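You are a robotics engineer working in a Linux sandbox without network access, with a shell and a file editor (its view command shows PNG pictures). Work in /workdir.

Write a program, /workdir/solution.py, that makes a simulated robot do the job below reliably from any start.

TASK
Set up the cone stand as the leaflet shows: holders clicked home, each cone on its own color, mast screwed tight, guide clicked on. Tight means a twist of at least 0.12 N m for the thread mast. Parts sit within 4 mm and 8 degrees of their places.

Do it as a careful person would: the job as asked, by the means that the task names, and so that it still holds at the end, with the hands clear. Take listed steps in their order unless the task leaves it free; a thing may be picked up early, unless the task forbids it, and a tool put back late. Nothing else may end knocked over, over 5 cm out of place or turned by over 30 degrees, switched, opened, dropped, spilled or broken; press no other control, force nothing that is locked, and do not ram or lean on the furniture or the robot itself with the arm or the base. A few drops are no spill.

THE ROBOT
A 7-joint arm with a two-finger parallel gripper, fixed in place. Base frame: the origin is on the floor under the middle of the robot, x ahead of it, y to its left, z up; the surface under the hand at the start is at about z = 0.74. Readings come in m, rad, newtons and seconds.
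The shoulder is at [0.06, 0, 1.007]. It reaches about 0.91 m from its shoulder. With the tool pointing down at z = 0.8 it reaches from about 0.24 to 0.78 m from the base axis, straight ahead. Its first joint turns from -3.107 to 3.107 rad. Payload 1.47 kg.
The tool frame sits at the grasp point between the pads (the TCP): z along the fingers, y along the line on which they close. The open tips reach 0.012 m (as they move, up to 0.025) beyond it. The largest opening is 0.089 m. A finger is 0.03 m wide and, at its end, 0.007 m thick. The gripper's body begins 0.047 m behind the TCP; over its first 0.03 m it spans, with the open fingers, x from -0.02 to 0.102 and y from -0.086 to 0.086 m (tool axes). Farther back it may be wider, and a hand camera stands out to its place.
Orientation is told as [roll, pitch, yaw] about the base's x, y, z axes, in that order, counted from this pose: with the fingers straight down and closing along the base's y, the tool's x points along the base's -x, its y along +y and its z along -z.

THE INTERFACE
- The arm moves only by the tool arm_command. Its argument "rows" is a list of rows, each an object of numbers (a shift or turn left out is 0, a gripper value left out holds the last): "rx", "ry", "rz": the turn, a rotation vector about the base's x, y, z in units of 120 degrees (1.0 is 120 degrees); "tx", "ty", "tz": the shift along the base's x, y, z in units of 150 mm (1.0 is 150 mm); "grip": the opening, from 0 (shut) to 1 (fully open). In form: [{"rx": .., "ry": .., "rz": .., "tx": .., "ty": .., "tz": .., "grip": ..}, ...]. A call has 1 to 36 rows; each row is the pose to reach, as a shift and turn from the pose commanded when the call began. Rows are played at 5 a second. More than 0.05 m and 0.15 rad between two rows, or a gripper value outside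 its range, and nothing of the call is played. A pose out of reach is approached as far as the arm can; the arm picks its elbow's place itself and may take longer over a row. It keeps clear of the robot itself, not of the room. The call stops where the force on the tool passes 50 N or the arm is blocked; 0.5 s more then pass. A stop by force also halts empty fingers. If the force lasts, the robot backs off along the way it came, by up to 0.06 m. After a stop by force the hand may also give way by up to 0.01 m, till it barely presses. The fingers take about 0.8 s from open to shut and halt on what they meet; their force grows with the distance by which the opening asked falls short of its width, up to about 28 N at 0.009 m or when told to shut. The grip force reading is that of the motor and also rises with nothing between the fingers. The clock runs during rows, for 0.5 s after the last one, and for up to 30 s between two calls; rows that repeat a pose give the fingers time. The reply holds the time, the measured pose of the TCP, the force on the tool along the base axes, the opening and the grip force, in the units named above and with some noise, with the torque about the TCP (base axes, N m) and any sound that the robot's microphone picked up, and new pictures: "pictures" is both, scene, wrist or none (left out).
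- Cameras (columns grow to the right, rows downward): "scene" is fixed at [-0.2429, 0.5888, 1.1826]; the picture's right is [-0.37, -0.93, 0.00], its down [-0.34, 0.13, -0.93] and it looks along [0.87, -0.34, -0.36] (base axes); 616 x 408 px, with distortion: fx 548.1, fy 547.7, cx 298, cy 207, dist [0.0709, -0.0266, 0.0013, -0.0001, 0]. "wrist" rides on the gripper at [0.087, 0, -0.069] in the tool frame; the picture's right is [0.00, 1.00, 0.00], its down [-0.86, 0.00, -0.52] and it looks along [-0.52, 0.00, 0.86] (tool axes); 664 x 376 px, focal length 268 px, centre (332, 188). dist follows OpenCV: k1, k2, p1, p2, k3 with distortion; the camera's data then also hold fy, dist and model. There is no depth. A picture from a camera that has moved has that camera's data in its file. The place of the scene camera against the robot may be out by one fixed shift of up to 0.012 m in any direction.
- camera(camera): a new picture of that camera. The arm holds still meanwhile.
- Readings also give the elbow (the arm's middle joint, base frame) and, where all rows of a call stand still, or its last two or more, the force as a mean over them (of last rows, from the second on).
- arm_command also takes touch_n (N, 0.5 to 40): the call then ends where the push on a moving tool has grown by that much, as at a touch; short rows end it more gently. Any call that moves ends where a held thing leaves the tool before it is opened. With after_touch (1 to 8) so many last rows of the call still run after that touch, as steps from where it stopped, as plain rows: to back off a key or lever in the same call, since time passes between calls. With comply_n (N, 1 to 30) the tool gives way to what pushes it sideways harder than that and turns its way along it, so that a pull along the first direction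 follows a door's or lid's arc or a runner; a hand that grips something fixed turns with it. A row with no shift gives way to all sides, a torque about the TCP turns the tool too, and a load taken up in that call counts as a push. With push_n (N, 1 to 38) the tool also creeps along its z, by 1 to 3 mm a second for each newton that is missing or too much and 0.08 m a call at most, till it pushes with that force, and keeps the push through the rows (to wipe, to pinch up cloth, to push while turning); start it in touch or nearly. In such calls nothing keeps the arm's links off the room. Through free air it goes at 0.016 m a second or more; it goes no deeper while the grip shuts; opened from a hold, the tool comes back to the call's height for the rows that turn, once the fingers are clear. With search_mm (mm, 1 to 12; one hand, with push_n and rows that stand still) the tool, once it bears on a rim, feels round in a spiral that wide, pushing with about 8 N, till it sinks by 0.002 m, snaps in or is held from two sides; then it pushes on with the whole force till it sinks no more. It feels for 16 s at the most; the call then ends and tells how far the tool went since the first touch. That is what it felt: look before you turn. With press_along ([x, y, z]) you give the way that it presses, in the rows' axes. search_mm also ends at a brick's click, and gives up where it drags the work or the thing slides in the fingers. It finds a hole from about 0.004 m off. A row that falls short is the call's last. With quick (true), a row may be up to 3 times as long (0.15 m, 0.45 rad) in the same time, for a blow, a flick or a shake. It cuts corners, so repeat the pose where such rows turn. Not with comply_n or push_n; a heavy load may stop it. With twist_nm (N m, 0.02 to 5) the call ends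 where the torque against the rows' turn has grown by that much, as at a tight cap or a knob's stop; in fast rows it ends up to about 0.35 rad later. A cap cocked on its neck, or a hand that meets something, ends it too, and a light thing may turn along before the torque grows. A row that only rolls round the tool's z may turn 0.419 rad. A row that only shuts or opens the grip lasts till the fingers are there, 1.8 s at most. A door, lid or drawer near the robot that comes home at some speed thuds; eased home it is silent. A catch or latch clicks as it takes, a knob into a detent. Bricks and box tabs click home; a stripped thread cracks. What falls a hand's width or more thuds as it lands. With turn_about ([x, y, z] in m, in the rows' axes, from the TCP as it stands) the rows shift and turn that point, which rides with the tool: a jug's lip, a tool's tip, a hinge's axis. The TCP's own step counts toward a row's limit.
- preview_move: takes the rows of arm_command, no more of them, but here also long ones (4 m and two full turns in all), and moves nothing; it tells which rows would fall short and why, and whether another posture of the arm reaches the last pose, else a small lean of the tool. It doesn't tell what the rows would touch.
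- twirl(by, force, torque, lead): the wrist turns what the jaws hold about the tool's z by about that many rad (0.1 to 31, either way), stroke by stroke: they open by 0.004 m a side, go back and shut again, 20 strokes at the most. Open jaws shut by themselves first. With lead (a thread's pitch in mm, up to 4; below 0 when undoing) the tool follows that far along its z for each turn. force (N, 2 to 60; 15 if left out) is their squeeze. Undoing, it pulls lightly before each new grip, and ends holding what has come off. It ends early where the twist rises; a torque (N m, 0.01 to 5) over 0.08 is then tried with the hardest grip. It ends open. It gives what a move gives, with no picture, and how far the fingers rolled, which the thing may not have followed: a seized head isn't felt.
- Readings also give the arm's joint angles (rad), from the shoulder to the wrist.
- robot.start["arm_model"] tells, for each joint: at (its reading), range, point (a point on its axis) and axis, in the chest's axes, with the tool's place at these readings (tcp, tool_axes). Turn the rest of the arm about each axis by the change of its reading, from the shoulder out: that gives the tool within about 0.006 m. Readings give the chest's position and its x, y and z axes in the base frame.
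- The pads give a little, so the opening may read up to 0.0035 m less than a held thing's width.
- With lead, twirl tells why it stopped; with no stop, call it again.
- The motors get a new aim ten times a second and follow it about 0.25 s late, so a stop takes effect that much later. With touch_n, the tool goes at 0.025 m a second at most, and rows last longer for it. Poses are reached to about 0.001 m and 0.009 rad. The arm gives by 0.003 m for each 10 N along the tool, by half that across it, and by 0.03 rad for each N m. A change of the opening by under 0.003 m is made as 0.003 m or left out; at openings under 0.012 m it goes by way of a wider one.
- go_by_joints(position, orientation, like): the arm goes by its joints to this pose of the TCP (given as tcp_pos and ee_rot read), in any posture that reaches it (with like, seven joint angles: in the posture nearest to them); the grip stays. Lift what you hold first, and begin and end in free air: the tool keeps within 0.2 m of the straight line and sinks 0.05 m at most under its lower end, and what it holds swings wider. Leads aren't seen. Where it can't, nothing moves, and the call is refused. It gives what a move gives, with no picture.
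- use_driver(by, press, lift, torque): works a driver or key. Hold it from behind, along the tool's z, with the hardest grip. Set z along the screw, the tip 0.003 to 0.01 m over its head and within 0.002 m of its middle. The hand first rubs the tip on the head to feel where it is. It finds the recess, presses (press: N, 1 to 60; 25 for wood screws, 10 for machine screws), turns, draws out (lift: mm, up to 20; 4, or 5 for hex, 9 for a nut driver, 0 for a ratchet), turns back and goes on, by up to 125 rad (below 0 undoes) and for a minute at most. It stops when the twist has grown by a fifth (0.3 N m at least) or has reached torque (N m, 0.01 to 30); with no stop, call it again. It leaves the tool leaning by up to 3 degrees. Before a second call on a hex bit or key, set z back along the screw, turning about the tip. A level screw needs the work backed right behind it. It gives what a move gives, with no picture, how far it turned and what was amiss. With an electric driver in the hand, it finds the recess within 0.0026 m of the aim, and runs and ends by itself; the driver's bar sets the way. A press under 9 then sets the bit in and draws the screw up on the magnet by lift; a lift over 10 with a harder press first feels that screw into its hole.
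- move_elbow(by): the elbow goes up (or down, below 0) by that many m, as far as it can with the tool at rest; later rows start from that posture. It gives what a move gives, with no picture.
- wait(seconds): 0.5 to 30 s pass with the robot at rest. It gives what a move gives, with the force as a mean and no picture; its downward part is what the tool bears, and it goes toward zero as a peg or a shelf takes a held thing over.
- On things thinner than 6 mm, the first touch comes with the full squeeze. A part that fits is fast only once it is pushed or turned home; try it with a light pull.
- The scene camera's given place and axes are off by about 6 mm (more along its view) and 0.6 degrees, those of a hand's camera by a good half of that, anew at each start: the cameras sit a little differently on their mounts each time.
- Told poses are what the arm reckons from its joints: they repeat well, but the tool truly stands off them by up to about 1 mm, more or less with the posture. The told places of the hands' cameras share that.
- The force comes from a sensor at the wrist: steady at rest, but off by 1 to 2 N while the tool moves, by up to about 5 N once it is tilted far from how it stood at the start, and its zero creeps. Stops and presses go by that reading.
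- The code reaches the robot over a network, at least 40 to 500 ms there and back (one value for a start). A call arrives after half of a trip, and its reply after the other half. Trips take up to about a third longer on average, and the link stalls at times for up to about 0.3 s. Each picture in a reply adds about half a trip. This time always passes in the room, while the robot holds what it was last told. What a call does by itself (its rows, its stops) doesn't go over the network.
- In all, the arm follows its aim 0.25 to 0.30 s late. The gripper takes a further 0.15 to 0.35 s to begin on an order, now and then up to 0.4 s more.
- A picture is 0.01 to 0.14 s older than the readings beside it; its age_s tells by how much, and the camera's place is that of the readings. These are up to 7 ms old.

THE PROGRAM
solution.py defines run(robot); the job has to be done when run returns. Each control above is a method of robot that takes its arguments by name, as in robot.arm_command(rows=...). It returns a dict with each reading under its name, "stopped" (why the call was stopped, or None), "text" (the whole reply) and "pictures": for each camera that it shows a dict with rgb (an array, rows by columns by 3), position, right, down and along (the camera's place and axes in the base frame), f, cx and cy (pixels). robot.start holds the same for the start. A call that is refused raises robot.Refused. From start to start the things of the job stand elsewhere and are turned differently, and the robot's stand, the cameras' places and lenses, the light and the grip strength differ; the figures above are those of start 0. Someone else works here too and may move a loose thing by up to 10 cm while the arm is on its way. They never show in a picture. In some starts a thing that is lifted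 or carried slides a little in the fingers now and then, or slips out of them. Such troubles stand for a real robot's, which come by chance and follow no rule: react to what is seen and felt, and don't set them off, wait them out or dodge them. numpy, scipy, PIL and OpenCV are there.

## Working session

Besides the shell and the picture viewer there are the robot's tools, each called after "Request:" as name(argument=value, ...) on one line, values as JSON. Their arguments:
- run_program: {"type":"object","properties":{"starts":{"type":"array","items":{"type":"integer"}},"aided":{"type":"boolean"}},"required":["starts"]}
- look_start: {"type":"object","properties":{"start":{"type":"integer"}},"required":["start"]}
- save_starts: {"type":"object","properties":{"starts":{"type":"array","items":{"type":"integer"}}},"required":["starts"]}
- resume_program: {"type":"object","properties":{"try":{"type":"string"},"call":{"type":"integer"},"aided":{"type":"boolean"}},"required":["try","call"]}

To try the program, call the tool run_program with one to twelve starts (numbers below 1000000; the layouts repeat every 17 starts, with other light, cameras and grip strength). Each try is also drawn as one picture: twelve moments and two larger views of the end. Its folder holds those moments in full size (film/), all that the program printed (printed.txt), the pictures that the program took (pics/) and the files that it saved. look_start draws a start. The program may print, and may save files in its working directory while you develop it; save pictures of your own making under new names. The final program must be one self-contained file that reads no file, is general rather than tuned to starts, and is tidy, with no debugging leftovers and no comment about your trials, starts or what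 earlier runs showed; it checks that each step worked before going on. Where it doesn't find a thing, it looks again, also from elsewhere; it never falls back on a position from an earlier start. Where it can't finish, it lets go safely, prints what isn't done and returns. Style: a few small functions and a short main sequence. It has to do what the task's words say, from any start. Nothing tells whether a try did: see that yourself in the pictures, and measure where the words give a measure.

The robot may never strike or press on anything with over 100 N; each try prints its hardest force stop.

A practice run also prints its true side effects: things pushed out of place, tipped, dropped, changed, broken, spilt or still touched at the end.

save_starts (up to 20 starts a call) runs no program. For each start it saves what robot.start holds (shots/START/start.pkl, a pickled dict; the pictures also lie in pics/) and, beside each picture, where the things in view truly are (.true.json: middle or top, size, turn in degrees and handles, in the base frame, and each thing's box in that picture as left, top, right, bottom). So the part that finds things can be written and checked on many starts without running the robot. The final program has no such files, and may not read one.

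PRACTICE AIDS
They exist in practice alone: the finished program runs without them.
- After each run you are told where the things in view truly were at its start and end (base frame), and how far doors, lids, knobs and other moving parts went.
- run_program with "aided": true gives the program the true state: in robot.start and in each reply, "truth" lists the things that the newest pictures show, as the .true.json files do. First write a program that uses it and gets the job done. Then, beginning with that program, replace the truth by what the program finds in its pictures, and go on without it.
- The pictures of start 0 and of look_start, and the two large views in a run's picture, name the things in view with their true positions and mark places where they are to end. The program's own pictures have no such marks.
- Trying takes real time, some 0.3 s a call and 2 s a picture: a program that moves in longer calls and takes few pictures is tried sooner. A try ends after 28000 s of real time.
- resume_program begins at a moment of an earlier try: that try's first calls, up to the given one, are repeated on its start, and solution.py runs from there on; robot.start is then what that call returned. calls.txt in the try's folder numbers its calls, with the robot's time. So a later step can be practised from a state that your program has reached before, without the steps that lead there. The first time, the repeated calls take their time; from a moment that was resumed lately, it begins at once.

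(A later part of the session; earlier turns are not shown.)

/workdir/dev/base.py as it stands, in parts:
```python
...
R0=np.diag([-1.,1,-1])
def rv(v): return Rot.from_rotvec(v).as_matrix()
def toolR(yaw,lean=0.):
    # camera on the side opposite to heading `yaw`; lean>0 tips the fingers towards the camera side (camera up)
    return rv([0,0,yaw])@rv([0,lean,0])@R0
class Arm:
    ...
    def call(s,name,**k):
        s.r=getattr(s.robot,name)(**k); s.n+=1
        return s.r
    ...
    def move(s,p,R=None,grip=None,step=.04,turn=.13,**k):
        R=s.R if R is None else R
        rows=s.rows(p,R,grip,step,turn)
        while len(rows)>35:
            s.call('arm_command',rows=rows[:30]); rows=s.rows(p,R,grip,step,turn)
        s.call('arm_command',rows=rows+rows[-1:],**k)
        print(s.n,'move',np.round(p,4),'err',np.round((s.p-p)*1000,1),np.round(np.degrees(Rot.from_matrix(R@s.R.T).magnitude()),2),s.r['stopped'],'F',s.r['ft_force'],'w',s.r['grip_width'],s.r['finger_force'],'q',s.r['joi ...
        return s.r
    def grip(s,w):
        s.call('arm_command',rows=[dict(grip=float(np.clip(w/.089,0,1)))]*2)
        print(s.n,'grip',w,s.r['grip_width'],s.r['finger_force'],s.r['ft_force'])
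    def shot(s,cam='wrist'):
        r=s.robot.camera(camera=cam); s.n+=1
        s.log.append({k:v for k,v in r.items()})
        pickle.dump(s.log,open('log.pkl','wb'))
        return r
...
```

View /workdir/runs/003_start1/film.png

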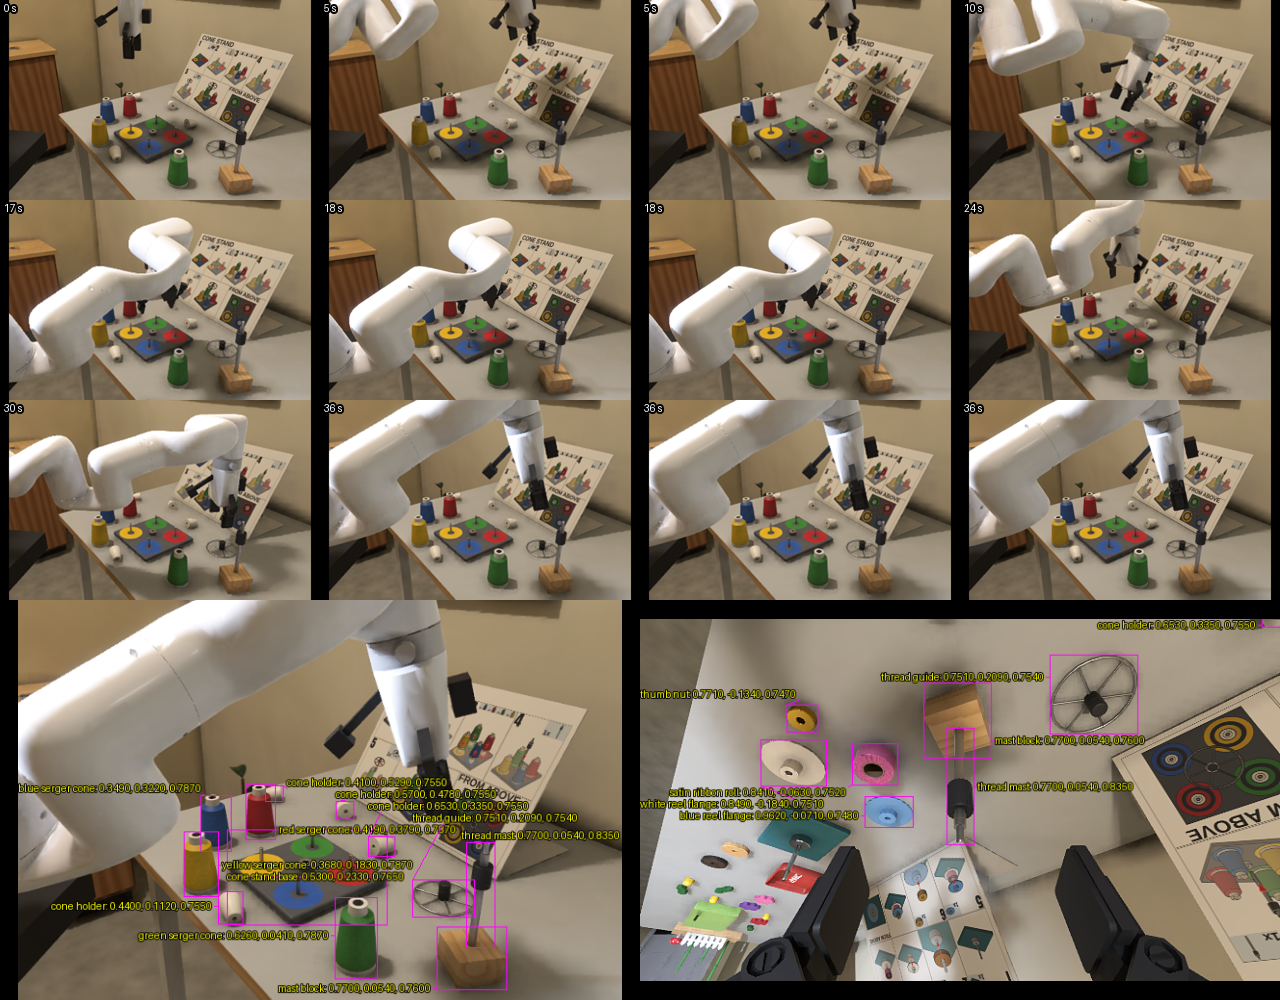

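```bash
cd /workdir; cat > dev/tile.py <<'E'
import sys,cv2,numpy as np
# tile.py out cols scale files...   (file may be path:x0,y0,x1,y1)
out,cols,sc=sys.argv[1],int(sys.argv[2]),float(sys.argv[3])
ims=[]
for f in sys.argv[4:]:
    c=None
    if ':' in f: f,c=f.split(':'); c=list(map(int,c.split(',')))
    im=cv2.imread(f)
    if c: im=im[c[1]:c[3],c[0]:c[2]]
    im=cv2.resize(im,None,fx=sc,fy=sc,interpolation=cv2.INTER_CUBIC if sc>1 else cv2.INTER_AREA)
    cv2.putText(im,f.split('/')[-1][:-4],(3,14),0,.45,(0,255,255),1)
    ims.append(im)
H=max(i.shape[0] for i in ims); W=max(i.shape[1] for i in ims)
R=(len(ims)+cols-1)//cols
o=np.zeros((R*H,cols*W,3),np.uint8)
for k,i in enumerate(ims): o[k//cols*H:k//cols*H+i.shape[0],k%cols*W:k%cols*W+i.shape[1]]=i
cv2.imwrite(out,o)
E
P=runs/003_start1/pics; python3 dev/tile.py dev/t.png 2 1 $P/003_wrist.png $P/012_wrist.png $P/014_wrist.png $P/017_wrist.png $P/022_wrist.png $P/028_wrist.png
python3 -c "
import cv2
im=cv2.imread('$P/003_wrist.png'); im=cv2.rotate(im,cv2.ROTATE_180); cv2.imwrite('dev/t2.png',cv2.resize(im,None,fx=2.2,fy=2.2,interpolation=cv2.INTER_CUBIC))"
```

```text
(no output)
```

View /workdir/dev/t.png

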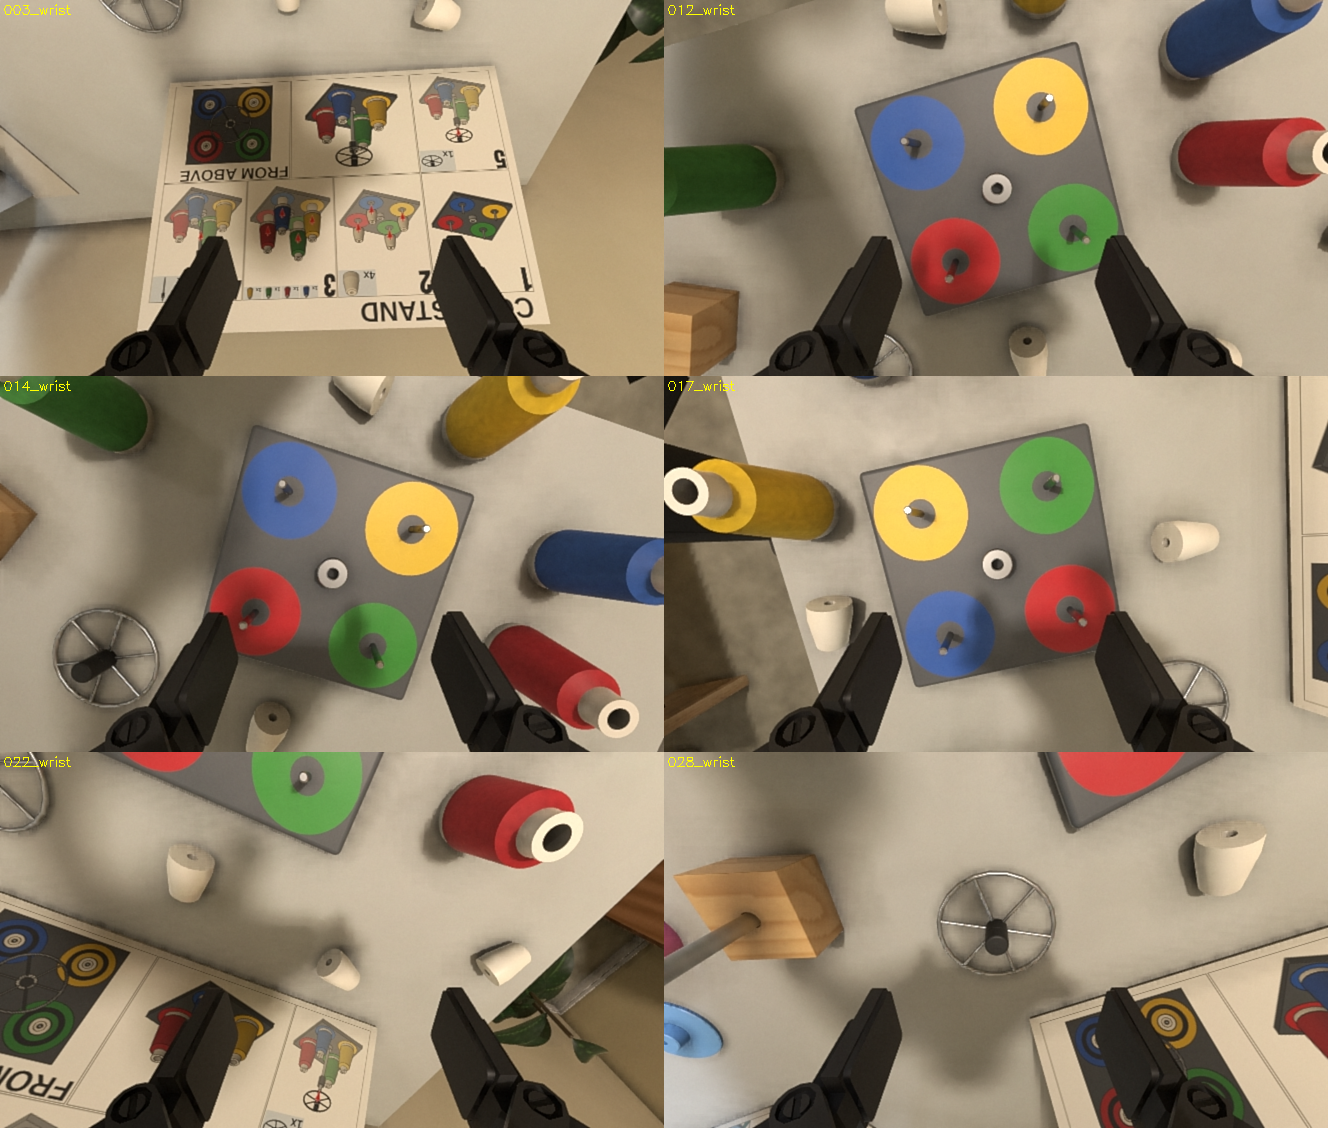

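View /workdir/dev/t2.png

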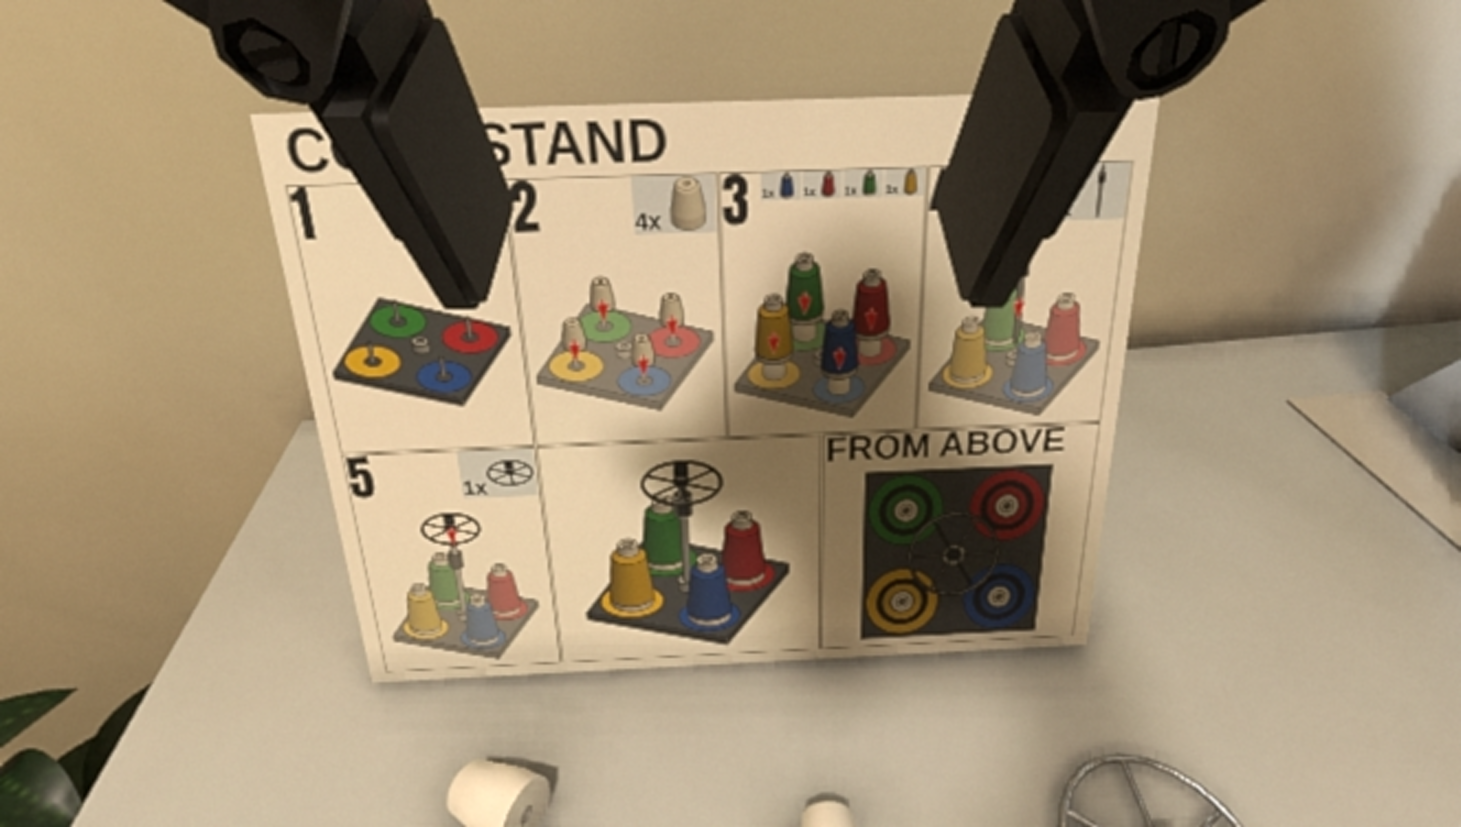

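```bash
cd /workdir; cat >> dev/base.py <<'E'

class Kin:
    def __init__(s,start):
        m=start['arm_model']; s.q0=np.array(m['at']); s.lo,s.hi=np.array(m['range']).T
        C=np.array(start['chest axes']).T; o=np.array(start['chest position'])
        s.pt=np.array(m['point'])@C.T+o; ax=np.array(m['axis'])@C.T; s.ax=ax/np.linalg.norm(ax,axis=1)[:,None]
        s.p0=C@np.array(m['tcp'])+o; s.R0=Rot.from_matrix(C@np.array(m['tool_axes']).T).as_matrix()
    def fk(s,q):
        Rs=rv(s.ax*(np.array(q)-s.q0)[:,None]); R=np.eye(3); t=np.zeros(3); P=[];A=[]
        for i in range(7):
            P.append(R@s.pt[i]+t); A.append(R@s.ax[i])
            t=t+R@(s.pt[i]-Rs[i]@s.pt[i]); R=R@Rs[i]
        return R@s.p0+t,R@s.R0,np.array(P),np.array(A)
    def ik(s,p,R,q=None):
        if q is None:
            w=p-.2*R[:,2]; az=np.arctan2(w[1],w[0]-.06)
            q=np.array([az,.3,0,1.5,0,1.2,0]); Rq=s.fk(q)[1]
            z1,z2=Rq[:,2],R[:,2]; c=np.cross(z1,z2); Ra=rv(c/(np.linalg.norm(c)+1e-9)*np.arctan2(np.linalg.norm(c),z1@z2))@Rq
            q[6]=np.arctan2(R[:,0]@Ra[:,1],R[:,0]@Ra[:,0])
        q=np.array(q,float)
        for it in range(80):
            pp,RR,P,A=s.fk(q)
            e=np.r_[p-pp,.3*Rot.from_matrix(R@RR.T).as_rotvec()]
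            J=np.vstack([np.cross(A,pp-P).T,.3*A.T])
            Ji=J.T@np.linalg.inv(J@J.T+1e-4*np.eye(6))
            g=np.zeros(7); g[2]=-.3*q[2]
            dq=Ji@e+((np.eye(7)-Ji@J)@g if it<40 else 0)
            dq*=min(1,.4/np.abs(dq).max())
            q=q+dq; q[6]=(q[6]+np.pi)%(2*np.pi)-np.pi; q[:6]=np.clip(q[:6],s.lo[:6]+.05,s.hi[:6]-.05)
            if np.abs(dq).max()<1e-3: break
        return q,np.linalg.norm(e)
def eul(R): return Rot.from_matrix(R@R0.T).as_euler('xyz')
def goj(a,k,p,R):
    p=np.array(p,float); q,e=k.ik(p,R)
    try:
        a.call('go_by_joints',position=p.tolist(),orientation=eul(R).tolist(),like=q.tolist())
    except a.robot.Refused as ex: print('refused',ex)
    print(a.n,'goj',np.round(p,3),'ik',np.round(q,2),round(e,4),'got',a.r['joint angles'],'err',np.round((a.p-p)*1000,1),a.r['stopped'],a.r['time'])
E
cat > solution.py <<'E'
import sys; sys.path.insert(0,'/workdir/dev')
from base import *
def run(robot):
    a=Arm(robot); k=Kin(robot.start)
    sc=robot.start['pictures']['scene']
    c=np.array(sc['position'])+.52*np.array(sc['along']); print(c)
    az=np.arctan2(sc['along'][1],sc['along'][0])
    p=[c[0],c[1],.99]
    goj(a,k,p,toolR(az+np.pi/2)); print(a.r['text']); a.shot('scene')
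    a.grip(.03); a.shot('scene'); a.shot()
    a.grip(0); a.shot('scene'); a.shot()
    goj(a,k,p,toolR(az)); a.shot('scene')
    a.grip(.03); a.shot('scene')
    a.grip(.089); a.shot('scene')
    def look(t,dist,yaw,lean):
        R=toolR(yaw,lean); c=np.array(t)-dist*(R@np.array([-.516,0,.856])); p=c-R@np.array([.087,0,-.069])
        goj(a,k,np.r_[p[:2],1.05],R); a.move(p,R); a.shot(); a.move(np.r_[p[:2],1.05],R)
    look([.77,.054,.90],.2,.6,-.3)
    look([.77,.054,.93],.16,.6,-.3)
    look([.53,.233,.76],.15,-.3,0)
    look([.53,.233,.76],.17,-.3,-.4)
    look([.626,.041,.8],.2,-.5,-.3)
    look([.44,.112,.755],.14,-.7,0)
    look([.44,.112,.755],.14,2.4,.3)
    look([.751,.209,.755],.14,-.1,-.1)
    R=toolR(.9,-.15); goj(a,k,[.62,.42,1.03],R); a.shot()
    R=toolR(.2,-.0); goj(a,k,[.70,.34,.93],R); a.shot()
E
```

```text
(no output)
```

Request:
run_program(starts=[1])

```text
start 1: the program ran to its end; ended at 74 s after 50 calls; force stops 0; side effects: none; picture: runs/004_start1/film.png
truly, at the start (base frame, m): cone stand base middle [0.53, 0.233, 0.765], turned -45.0 degrees; yellow serger cone middle [0.368, 0.183, 0.787], turned -171.0 degrees; green serger cone middle [0.626, 0.041, 0.787], turned 143.0 degrees; red serger cone middle [0.419, 0.379, 0.787], turned -50.0 degrees; blue serger cone middle [0.349, 0.322, 0.787], turned -151.0 degrees; thread mast middle [0.77, 0.054, 0.835], turned -160.0 degrees; thread guide middle [0.751, 0.209, 0.754], turned -142.0 degrees; cone holder middle [0.653, 0.335, 0.755], turned 39.0 degrees; cone holder middle [0.57, 0.478, 0.755], turned 107.0 degrees; cone holder middle [0.41, 0.529, 0.755], turned -168.0 degrees; cone holder middle [0.44, 0.112, 0.755], turned -63.0 degrees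; leaflet middle [0.772, 0.492, 0.873], turned -49.0 degrees
truly, at the end (base frame, m): cone stand base middle [0.53, 0.233, 0.765], turned -45.0 degrees; yellow serger cone middle [0.368, 0.183, 0.787], turned -171.0 degrees; green serger cone middle [0.626, 0.041, 0.787], turned 143.0 degrees; red serger cone middle [0.419, 0.379, 0.787], turned -50.0 degrees; blue serger cone middle [0.349, 0.322, 0.787], turned -151.0 degrees; thread mast middle [0.77, 0.054, 0.835], turned -160.0 degrees; thread guide middle [0.751, 0.209, 0.754], turned -142.0 degrees; cone holder middle [0.653, 0.335, 0.755], turned 39.0 degrees; cone holder middle [0.57, 0.478, 0.755], turned 107.0 degrees; cone holder middle [0.41, 0.529, 0.755], turned -168.0 degrees; cone holder middle [0.44, 0.112, 0.755], turned -63.0 degrees; leaflet middle [0.772, 0.492, 0.873], turned -49.0 degrees
.1, -0.1] w 0.0884 0.0 q [0.599, 0.208, -0.04, 2.297, -0.696, 0.466, -1.677]
30 move [0.5009 0.242  1.05  ] err [-0.1 -0.1  1.5] 0.13 None F [-0.2, -0.3, -0.3] w 0.0884 0.1 q [0.586, -0.113, 0.038, 2.019, -0.37, 1.019, -2.054]
31 goj [0.586 0.063 1.05 ] ik [ 0.2  -0.01 -0.01  1.9  -0.22  1.04 -2.36] 0.0 got [0.377, -0.014, -0.183, 1.895, -0.222, 1.038, -2.36] err [-0.1  1.   0.2] None 43.7
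32 move [0.5859 0.0629 0.8928] err [-0.  -0.7 -0.1] 0.16 None F [-0.1, -0.3, 0.0] w 0.0884 0.2 q [0.347, 0.147, -0.185, 2.171, -0.274, 0.606, -2.269]
34 move [0.5859 0.0629 1.05  ] err [ 0.2 -0.3  0.6] 0.42 None F [-0.3, -0.1, -0.3] w 0.0884 0.0 q [0.346, -0.016, -0.155, 1.897, -0.225, 1.035, -2.351]
35 goj [0.451 0.102 1.05 ] ik [ 0.26 -0.25 -0.    2.07 -0.    1.33 -2.19] 0.0001 got [0.267, -0.258, -0.009, 2.072, -0.003, 1.321, -2.185] err [ 0.1  0.2 -0.2] None 49.6
36 move [0.4513 0.1025 0.8058] err [ 0.  -0.2 -0.1] 0.43 None F [0.1, 0.2, 0.2] w 0.0884 0.1 q [0.267, 0.079, -0.01, 2.475, 0.003, 0.593, -2.183]
38 move [0.4513 0.1025 1.05  ] err [-0.3 -0.4  0.1] 0.24 None F [0.2, -0.4, -0.1] w 0.0884 0.1 q [0.267, -0.255, -0.01, 2.068, -0.002, 1.328, -2.187]
39 goj [0.419 0.132 1.05 ] ik [ 0.52 -0.42 -0.01  2.26 -0.31  1.23  1.35] 0.0 got [0.52, -0.421, -0.005, 2.255, -0.304, 1.227, 1.349] err [0.3 0.4 0.6] None 59.5
40 move [0.4185 0.1317 0.7992] err [-0.5 -0.2 -1. ] 0.26 None F [-0.1, 0.4, 0.3] w 0.0884 0.0 q [0.393, 0.003, 0.03, 2.632, -0.651, 0.469, 1.744]
42 move [0.4185 0.1317 1.05  ] err [-0.   0.   0.8] 0.13 None F [-0.5, 0.0, -0.2] w 0.0884 0.0 q [0.503, -0.422, 0.009, 2.257, -0.298, 1.225, 1.34]
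refused it found no way there; nothing moved
42 goj [0.761 0.208 1.05 ] ik [ 0.32  0.81 -0.04  0.7  -0.    1.51 -2.75] 0.0402 got [0.503, -0.422, 0.009, 2.257, -0.298, 1.225, 1.34] err [-342.1  -76.3    0.8] None 64.4
43 move [0.7606 0.208  0.8071] err [-13.7  -2.7   8.9] 5.99 None F [-0.2, -0.4, -0.3] w 0.0884 0.0 q [0.792, 1.377, -1.339, 0.904, 1.26, 1.417, 3.06]
45 move [0.7606 0.208  1.05  ] err [ -12.5   -2.1 -209.6] 5.46 None F [-0.1, 0.0, -0.4] w 0.0884 0.1 q [0.78, 1.477, -1.639, 0.857, 1.529, 1.587, 3.067]
46 goj [0.62 0.42 1.03] ik [0.63 0.83 0.   0.68 0.04 1.48 2.87] 0.0 got [0.627, 0.836, 0.009, 0.672, 0.03, 1.491, 2.876] err [ 0.1 -0.4  0.4] None 73.4
refused it found no way there; nothing moved
47 goj [0.7  0.34 0.93] ik [ 0.49  0.97  0.    0.72 -0.    1.44 -2.85] 0.0205 got [0.627, 0.836, 0.009, 0.672, 0.03, 1.491, 2.876] err [-79.9  79.6 100.4] None 73.4
```

```bash
cd /workdir; cat > dev/hand.py <<'E'
import pickle,numpy as np,cv2,sys
sys.path.insert(0,'dev')
from base import *
L=pickle.load(open('runs/004_start1/log.pkl','rb'))
sc=[r for r in L if 'scene' in r['pictures']]
outs=[]
for i,r in enumerate(sc):
    c=r['pictures']['scene']; R=Rot.from_euler('xyz',r['ee_rot']).as_matrix()@R0; p=np.array(r['tcp_pos'])
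    ax=0 if i<3 else 1
    u=np.arange(-.12,.12,.0006); v=np.arange(-.2,.04,.0006)
    U,V=np.meshgrid(u,v); X=p+U[...,None]*R[:,ax]+V[...,None]*R[:,2]
    d=X-c['position']; x=d@c['right']/(d@c['along'])*c['f']+c['cx']; y=d@c['down']/(d@c['along'])*c['f']+c['cy']
    im=cv2.remap(c['rgb'][...,::-1].copy(),x.astype('f4'),y.astype('f4'),cv2.INTER_CUBIC)
    im=(255*(im/255.)**.6).astype('u1')
    for g in np.arange(-.12,.121,.02):
        k=int((g+.12)/.0006); im[::4,min(k,399)]=(0,255,0) if abs(g)>1e-6 else (0,0,255)
    for g in np.arange(-.2,.041,.02):
        k=int((g+.2)/.0006); im[min(k,399),::4]=(0,255,0) if abs(g)>1e-6 else (0,0,255)
    outs.append(im[:400,:400])
cv2.imwrite('dev/t.png',np.vstack([np.hstack(outs[:3]),np.hstack(outs[3:6])]))
E
python3 dev/hand.py; ls runs/004_start1/pics/*wrist.png | tr '\n' ' '; grep -E "goj|grip|refused" runs/004_start1/printed.txt | cut -c1-220;  P=runs/004_start1/pics; python3 dev/tile.py dev/t2.png 2 1 $(ls $P/*wrist.png | sed -n '2,9p')
```

```text
runs/004_start1/pics/000_wrist.png runs/004_start1/pics/005_wrist.png runs/004_start1/pics/008_wrist.png runs/004_start1/pics/017_wrist.png runs/004_start1/pics/022_wrist.png runs/004_start1/pics/027_wrist.png runs/004_start1/pics/032_wrist.png runs/004_start1/pics/037_wrist.png runs/004_start1/pics/042_wrist.png runs/004_start1/pics/047_wrist.png runs/004_start1/pics/052_wrist.png runs/004_start1/pics/056_wrist.png runs/004_start1/pics/058_wrist.png 1 goj [ 0.578 -0.067  0.99 ] ik [-0.13  0.16 -0.    1.78 -0.    1.2  -0.27] 0.0001 got [-0.129, 0.164, 0.0, 1.773, 0.002, 1.206, -0.269] err [ 0.2 -0.5  0.2] None 3.4
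grip_width: 0.0888
3 grip 0.03 0.0304 0.0 [0.4, 0.0, 0.2]
6 grip 0 0.0 20.5 [0.4, 0.1, 0.2]
9 goj [ 0.578 -0.067  0.99 ] ik [-0.13  0.16 -0.    1.78 -0.    1.2   1.3 ] 0.0001 got [-0.03, 0.164, -0.108, 1.777, 0.023, 1.203, 1.285] err [ 0.2  0.4 -0.1] None 11.1
11 grip 0.03 0.03 0.0 [0.2, 0.2, 0.4]
13 grip 0.089 0.0884 0.0 [0.0, 0.1, 0.3]
15 goj [0.732 0.028 1.05 ] ik [-0.02  0.51  0.    1.2   0.18  1.19  2.48] 0.0 got [0.03, 0.511, -0.063, 1.194, 0.218, 1.199, 2.463] err [ 0.2 -0.2 -0.1] None 17.7
19 goj [0.757 0.045 1.05 ] ik [0.01 0.64 0.   1.   0.17 1.26 2.52] 0.0 got [0.024, 0.634, -0.023, 1.002, 0.187, 1.258, 2.512] err [-0.  -0.2  0.1] None 21.7
23 goj [0.539 0.23  1.05 ] ik [ 0.45  0.18 -0.    1.58 -0.    1.38 -2.39] 0.0 got [0.436, 0.182, 0.01, 1.581, 0.002, 1.379, -2.393] err [-0.4 -0.1 -0.3] None 31.0
27 goj [0.501 0.242 1.05 ] ik [ 0.63 -0.11 -0.01  2.02 -0.38  1.02 -2.05] 0.0 got [0.534, -0.115, 0.087, 2.023, -0.365, 1.014, -2.058] err [-0.4  0.2  0.5] None 36.9
31 goj [0.586 0.063 1.05 ] ik [ 0.2  -0.01 -0.01  1.9  -0.22  1.04 -2.36] 0.0 got [0.377, -0.014, -0.183, 1.895, -0.222, 1.038, -2.36] err [-0.1  1.   0.2] None 43.7
35 goj [0.451 0.102 1.05 ] ik [ 0.26 -0.25 -0.    2.07 -0.    1.33 -2.19] 0.0001 got [0.267, -0.258, -0.009, 2.072, -0.003, 1.321, -2.185] err [ 0.1  0.2 -0.2] None 49.6
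39 goj [0.419 0.132 1.05 ] ik [ 0.52 -0.42 -0.01  2.26 -0.31  1.23  1.35] 0.0 got [0.52, -0.421, -0.005, 2.255, -0.304, 1.227, 1.349] err [0.3 0.4 0.6] None 59.5
refused it found no way there; nothing moved
42 goj [0.761 0.208 1.05 ] ik [ 0.32  0.81 -0.04  0.7  -0.    1.51 -2.75] 0.0402 got [0.503, -0.422, 0.009, 2.257, -0.298, 1.225, 1.34] err [-342.1  -76.3    0.8] None 64.4
46 goj [0.62 0.42 1.03] ik [0.63 0.83 0.   0.68 0.04 1.48 2.87] 0.0 got [0.627, 0.836, 0.009, 0.672, 0.03, 1.491, 2.876] err [ 0.1 -0.4  0.4] None 73.4
refused it found no way there; nothing moved
47 goj [0.7  0.34 0.93] ik [ 0.49  0.97  0.    0.72 -0.    1.44 -2.85] 0.0205 got [0.627, 0.836, 0.009, 0.672, 0.03, 1.491, 2.876] err [-79.9  79.6 100.4] None 73.4Traceback (most recent call last):
  File "/workdir/dev/hand.py", line 8, in <module>
    c=r['pictures']['scene']; R=Rot.from_euler('xyz',r['ee_rot']).as_matrix()@R0; p=np.array(r['tcp_pos'])
                                                     ~^^^^^^^^^^
KeyError: 'ee_rot'
```

View /workdir/dev/t.png

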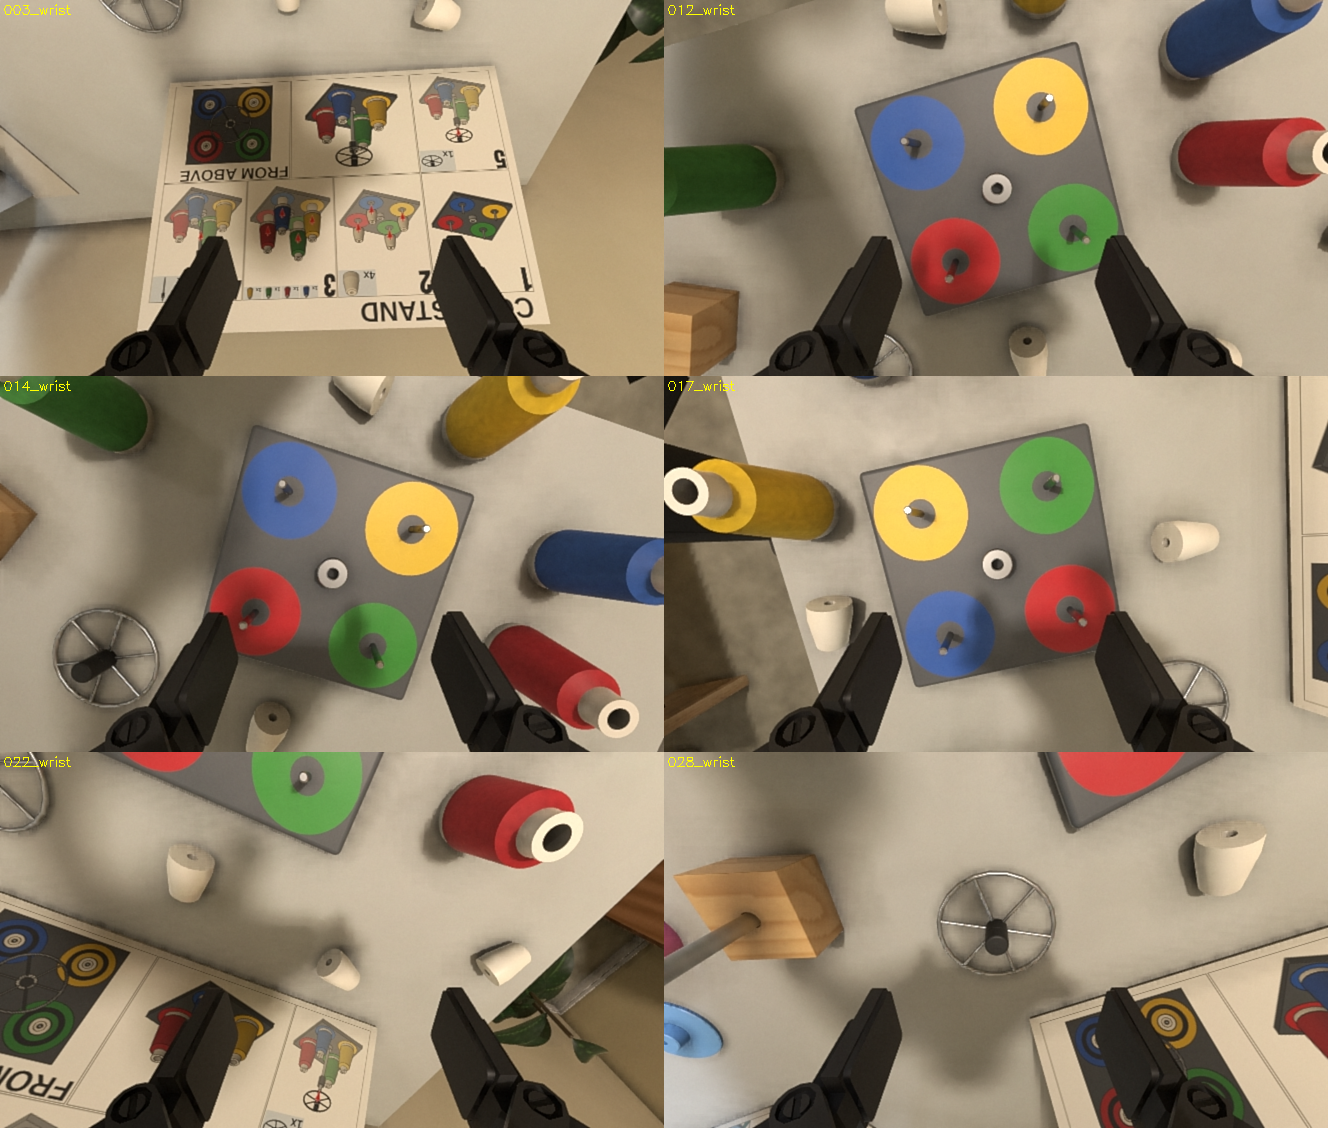

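View /workdir/dev/t2.png

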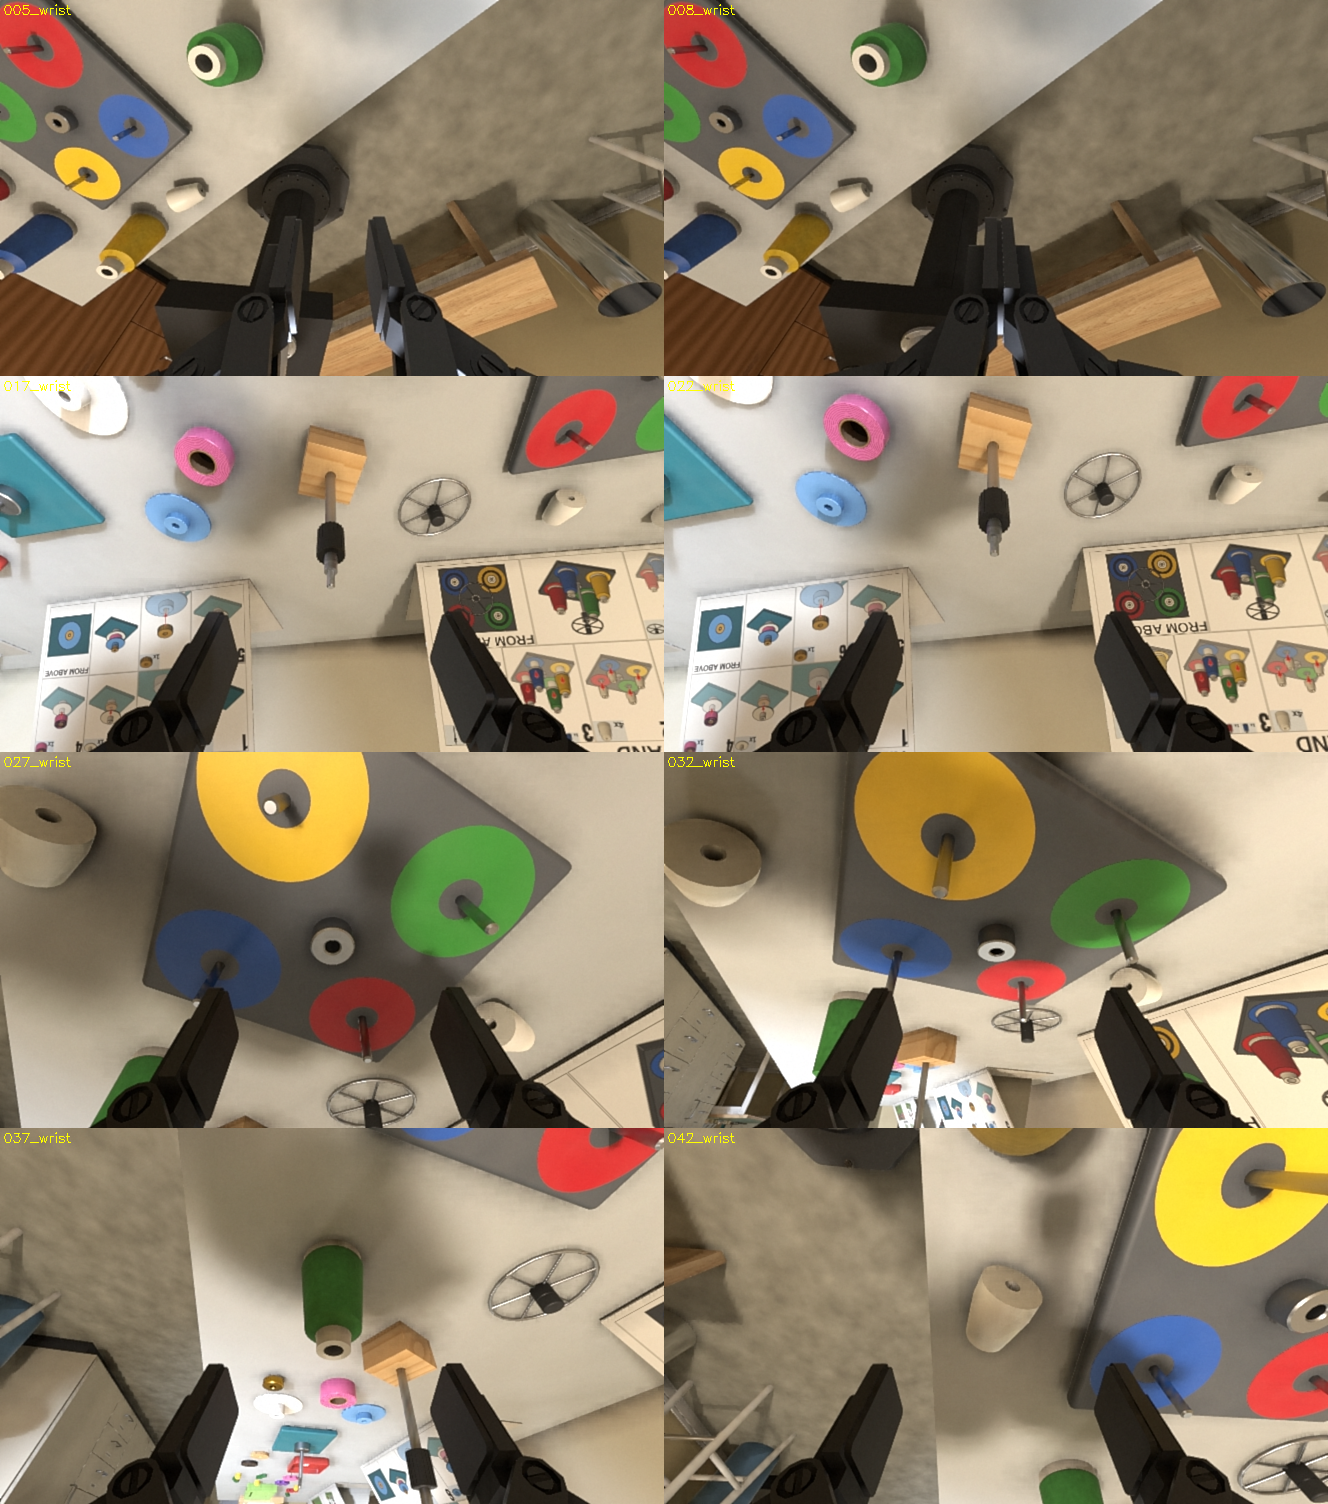

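```bash
cd /workdir; python3 - <<'E'
import re
s=open('dev/hand.py').read()
s=s.replace("R=Rot.from_euler('xyz',r['ee_rot']).as_matrix()@R0; p=np.array(r['tcp_pos'])","az=np.arctan2(c['along'][1],c['along'][0]); R=toolR(az+(np.pi/2 if i<3 else 0)); p=np.array([.578,-.067,.99])")
open('dev/hand.py','w').write(s)
E
python3 dev/hand.py
cat > dev/side.py <<'E'
import json,numpy as np,cv2
def side(f,p,rad,z0,z1,res):
    c={k:np.array(v) for k,v in json.load(open(f+'.json')).items()}; im=cv2.imread(f+'.png')
    d=np.array(p)-c['position'][:2]; d/=np.linalg.norm(d); e=np.array([d[1],-d[0],0])
    u=np.arange(-rad,rad,res); v=np.arange(z1,z0,-res); U,V=np.meshgrid(u,v)
    X=np.r_[p,.74]+U[...,None]*e+V[...,None]*np.array([0,0,1])
    d=X-c['position']; x=d@c['right']/(d@c['along'])*c['f']+c['cx']; y=d@c['down']/(d@c['along'])*c['f']+c['cy']
    im=cv2.remap(im,x.astype('f4'),y.astype('f4'),cv2.INTER_CUBIC); im=(255*(im/255.)**.7).astype('u1')
    for g in np.arange(np.ceil(z0*100),z1*100):
        k=int((z1-g/100)/res)
        if k<im.shape[0]: im[k,::5]=(0,255,255); cv2.putText(im,str(int(g*10)),(0,k),0,.35,(0,0,255))
    for g in np.arange(-3,4):
        k=int((rad+g/100)/res)
        if 0<=k<im.shape[1]: im[::5,k]=(0,255,255)
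    return im
if __name__=='__main__':
    P='runs/004_start1/pics/'
    a=[side(P+'000_scene',[.77,.054],.045,-.02,.2,.0003),side(P+'000_scene',[.626,.041],.045,-.02,.2,.0003),side(P+'000_scene',[.751,.209],.055,-.02,.2,.0003),side(P+'000_scene',[.53,.233],.045,-.02,.2,.0003)]
    cv2.imwrite('dev/t2.png',np.hstack(a))
E
python3 dev/side.py
```

```text
(no output)
```

View /workdir/dev/t.png

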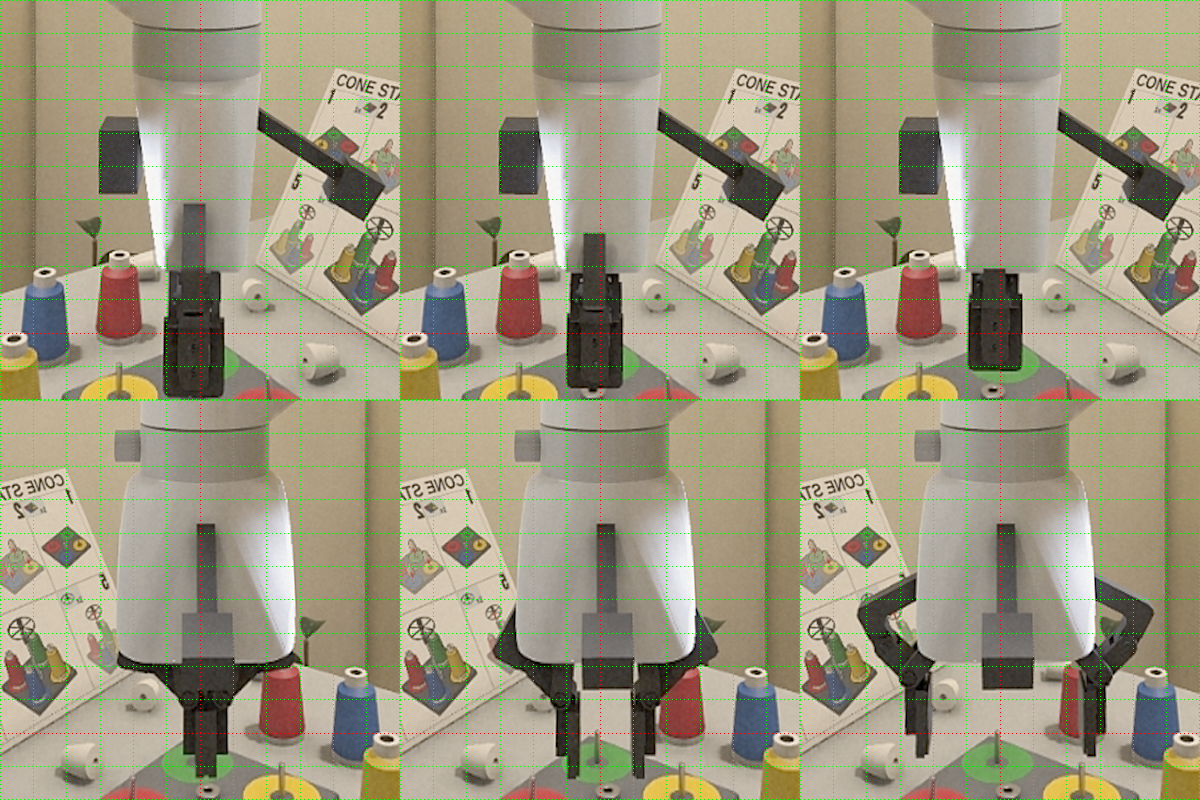

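View /workdir/dev/t2.png

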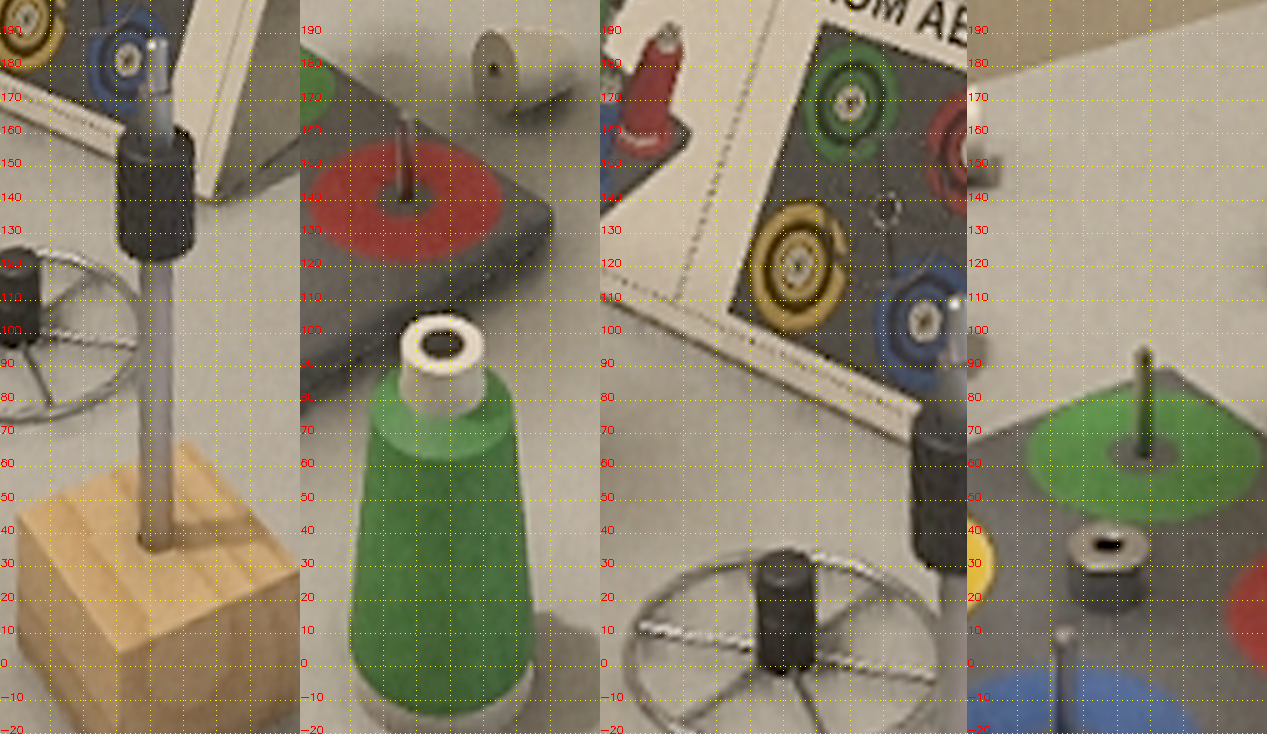

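```bash
cd /workdir; cat > dev/chroma.py <<'E'
import pickle,numpy as np,cv2
rows=[]
for s in (0,4,14,13):
    im=pickle.load(open(f'shots/{s}/start.pkl','rb'))['pictures']['wrist']['rgb'].astype('f4')
    L=np.log(cv2.GaussianBlur(im,(0,0),1.0)+8)
    w=L[...,0]-L[...,2]; m=np.median(w[100:250,250:450])
    a=np.clip((w-m)*900+100,0,255).astype('u1')
    ch=np.dstack([L.mean(2),3*w])
    gx=cv2.Sobel(ch,-1,1,0)/8; gy=cv2.Sobel(ch,-1,0,1)/8
    g=np.sqrt((gx**2+gy**2).sum(2))
    rows.append(np.hstack([a,np.clip(g*4000,0,255).astype('u1')])[:290])
cv2.imwrite('dev/t.png',np.vstack(rows))
E
python3 dev/chroma.py
```

```text
(no output)
```

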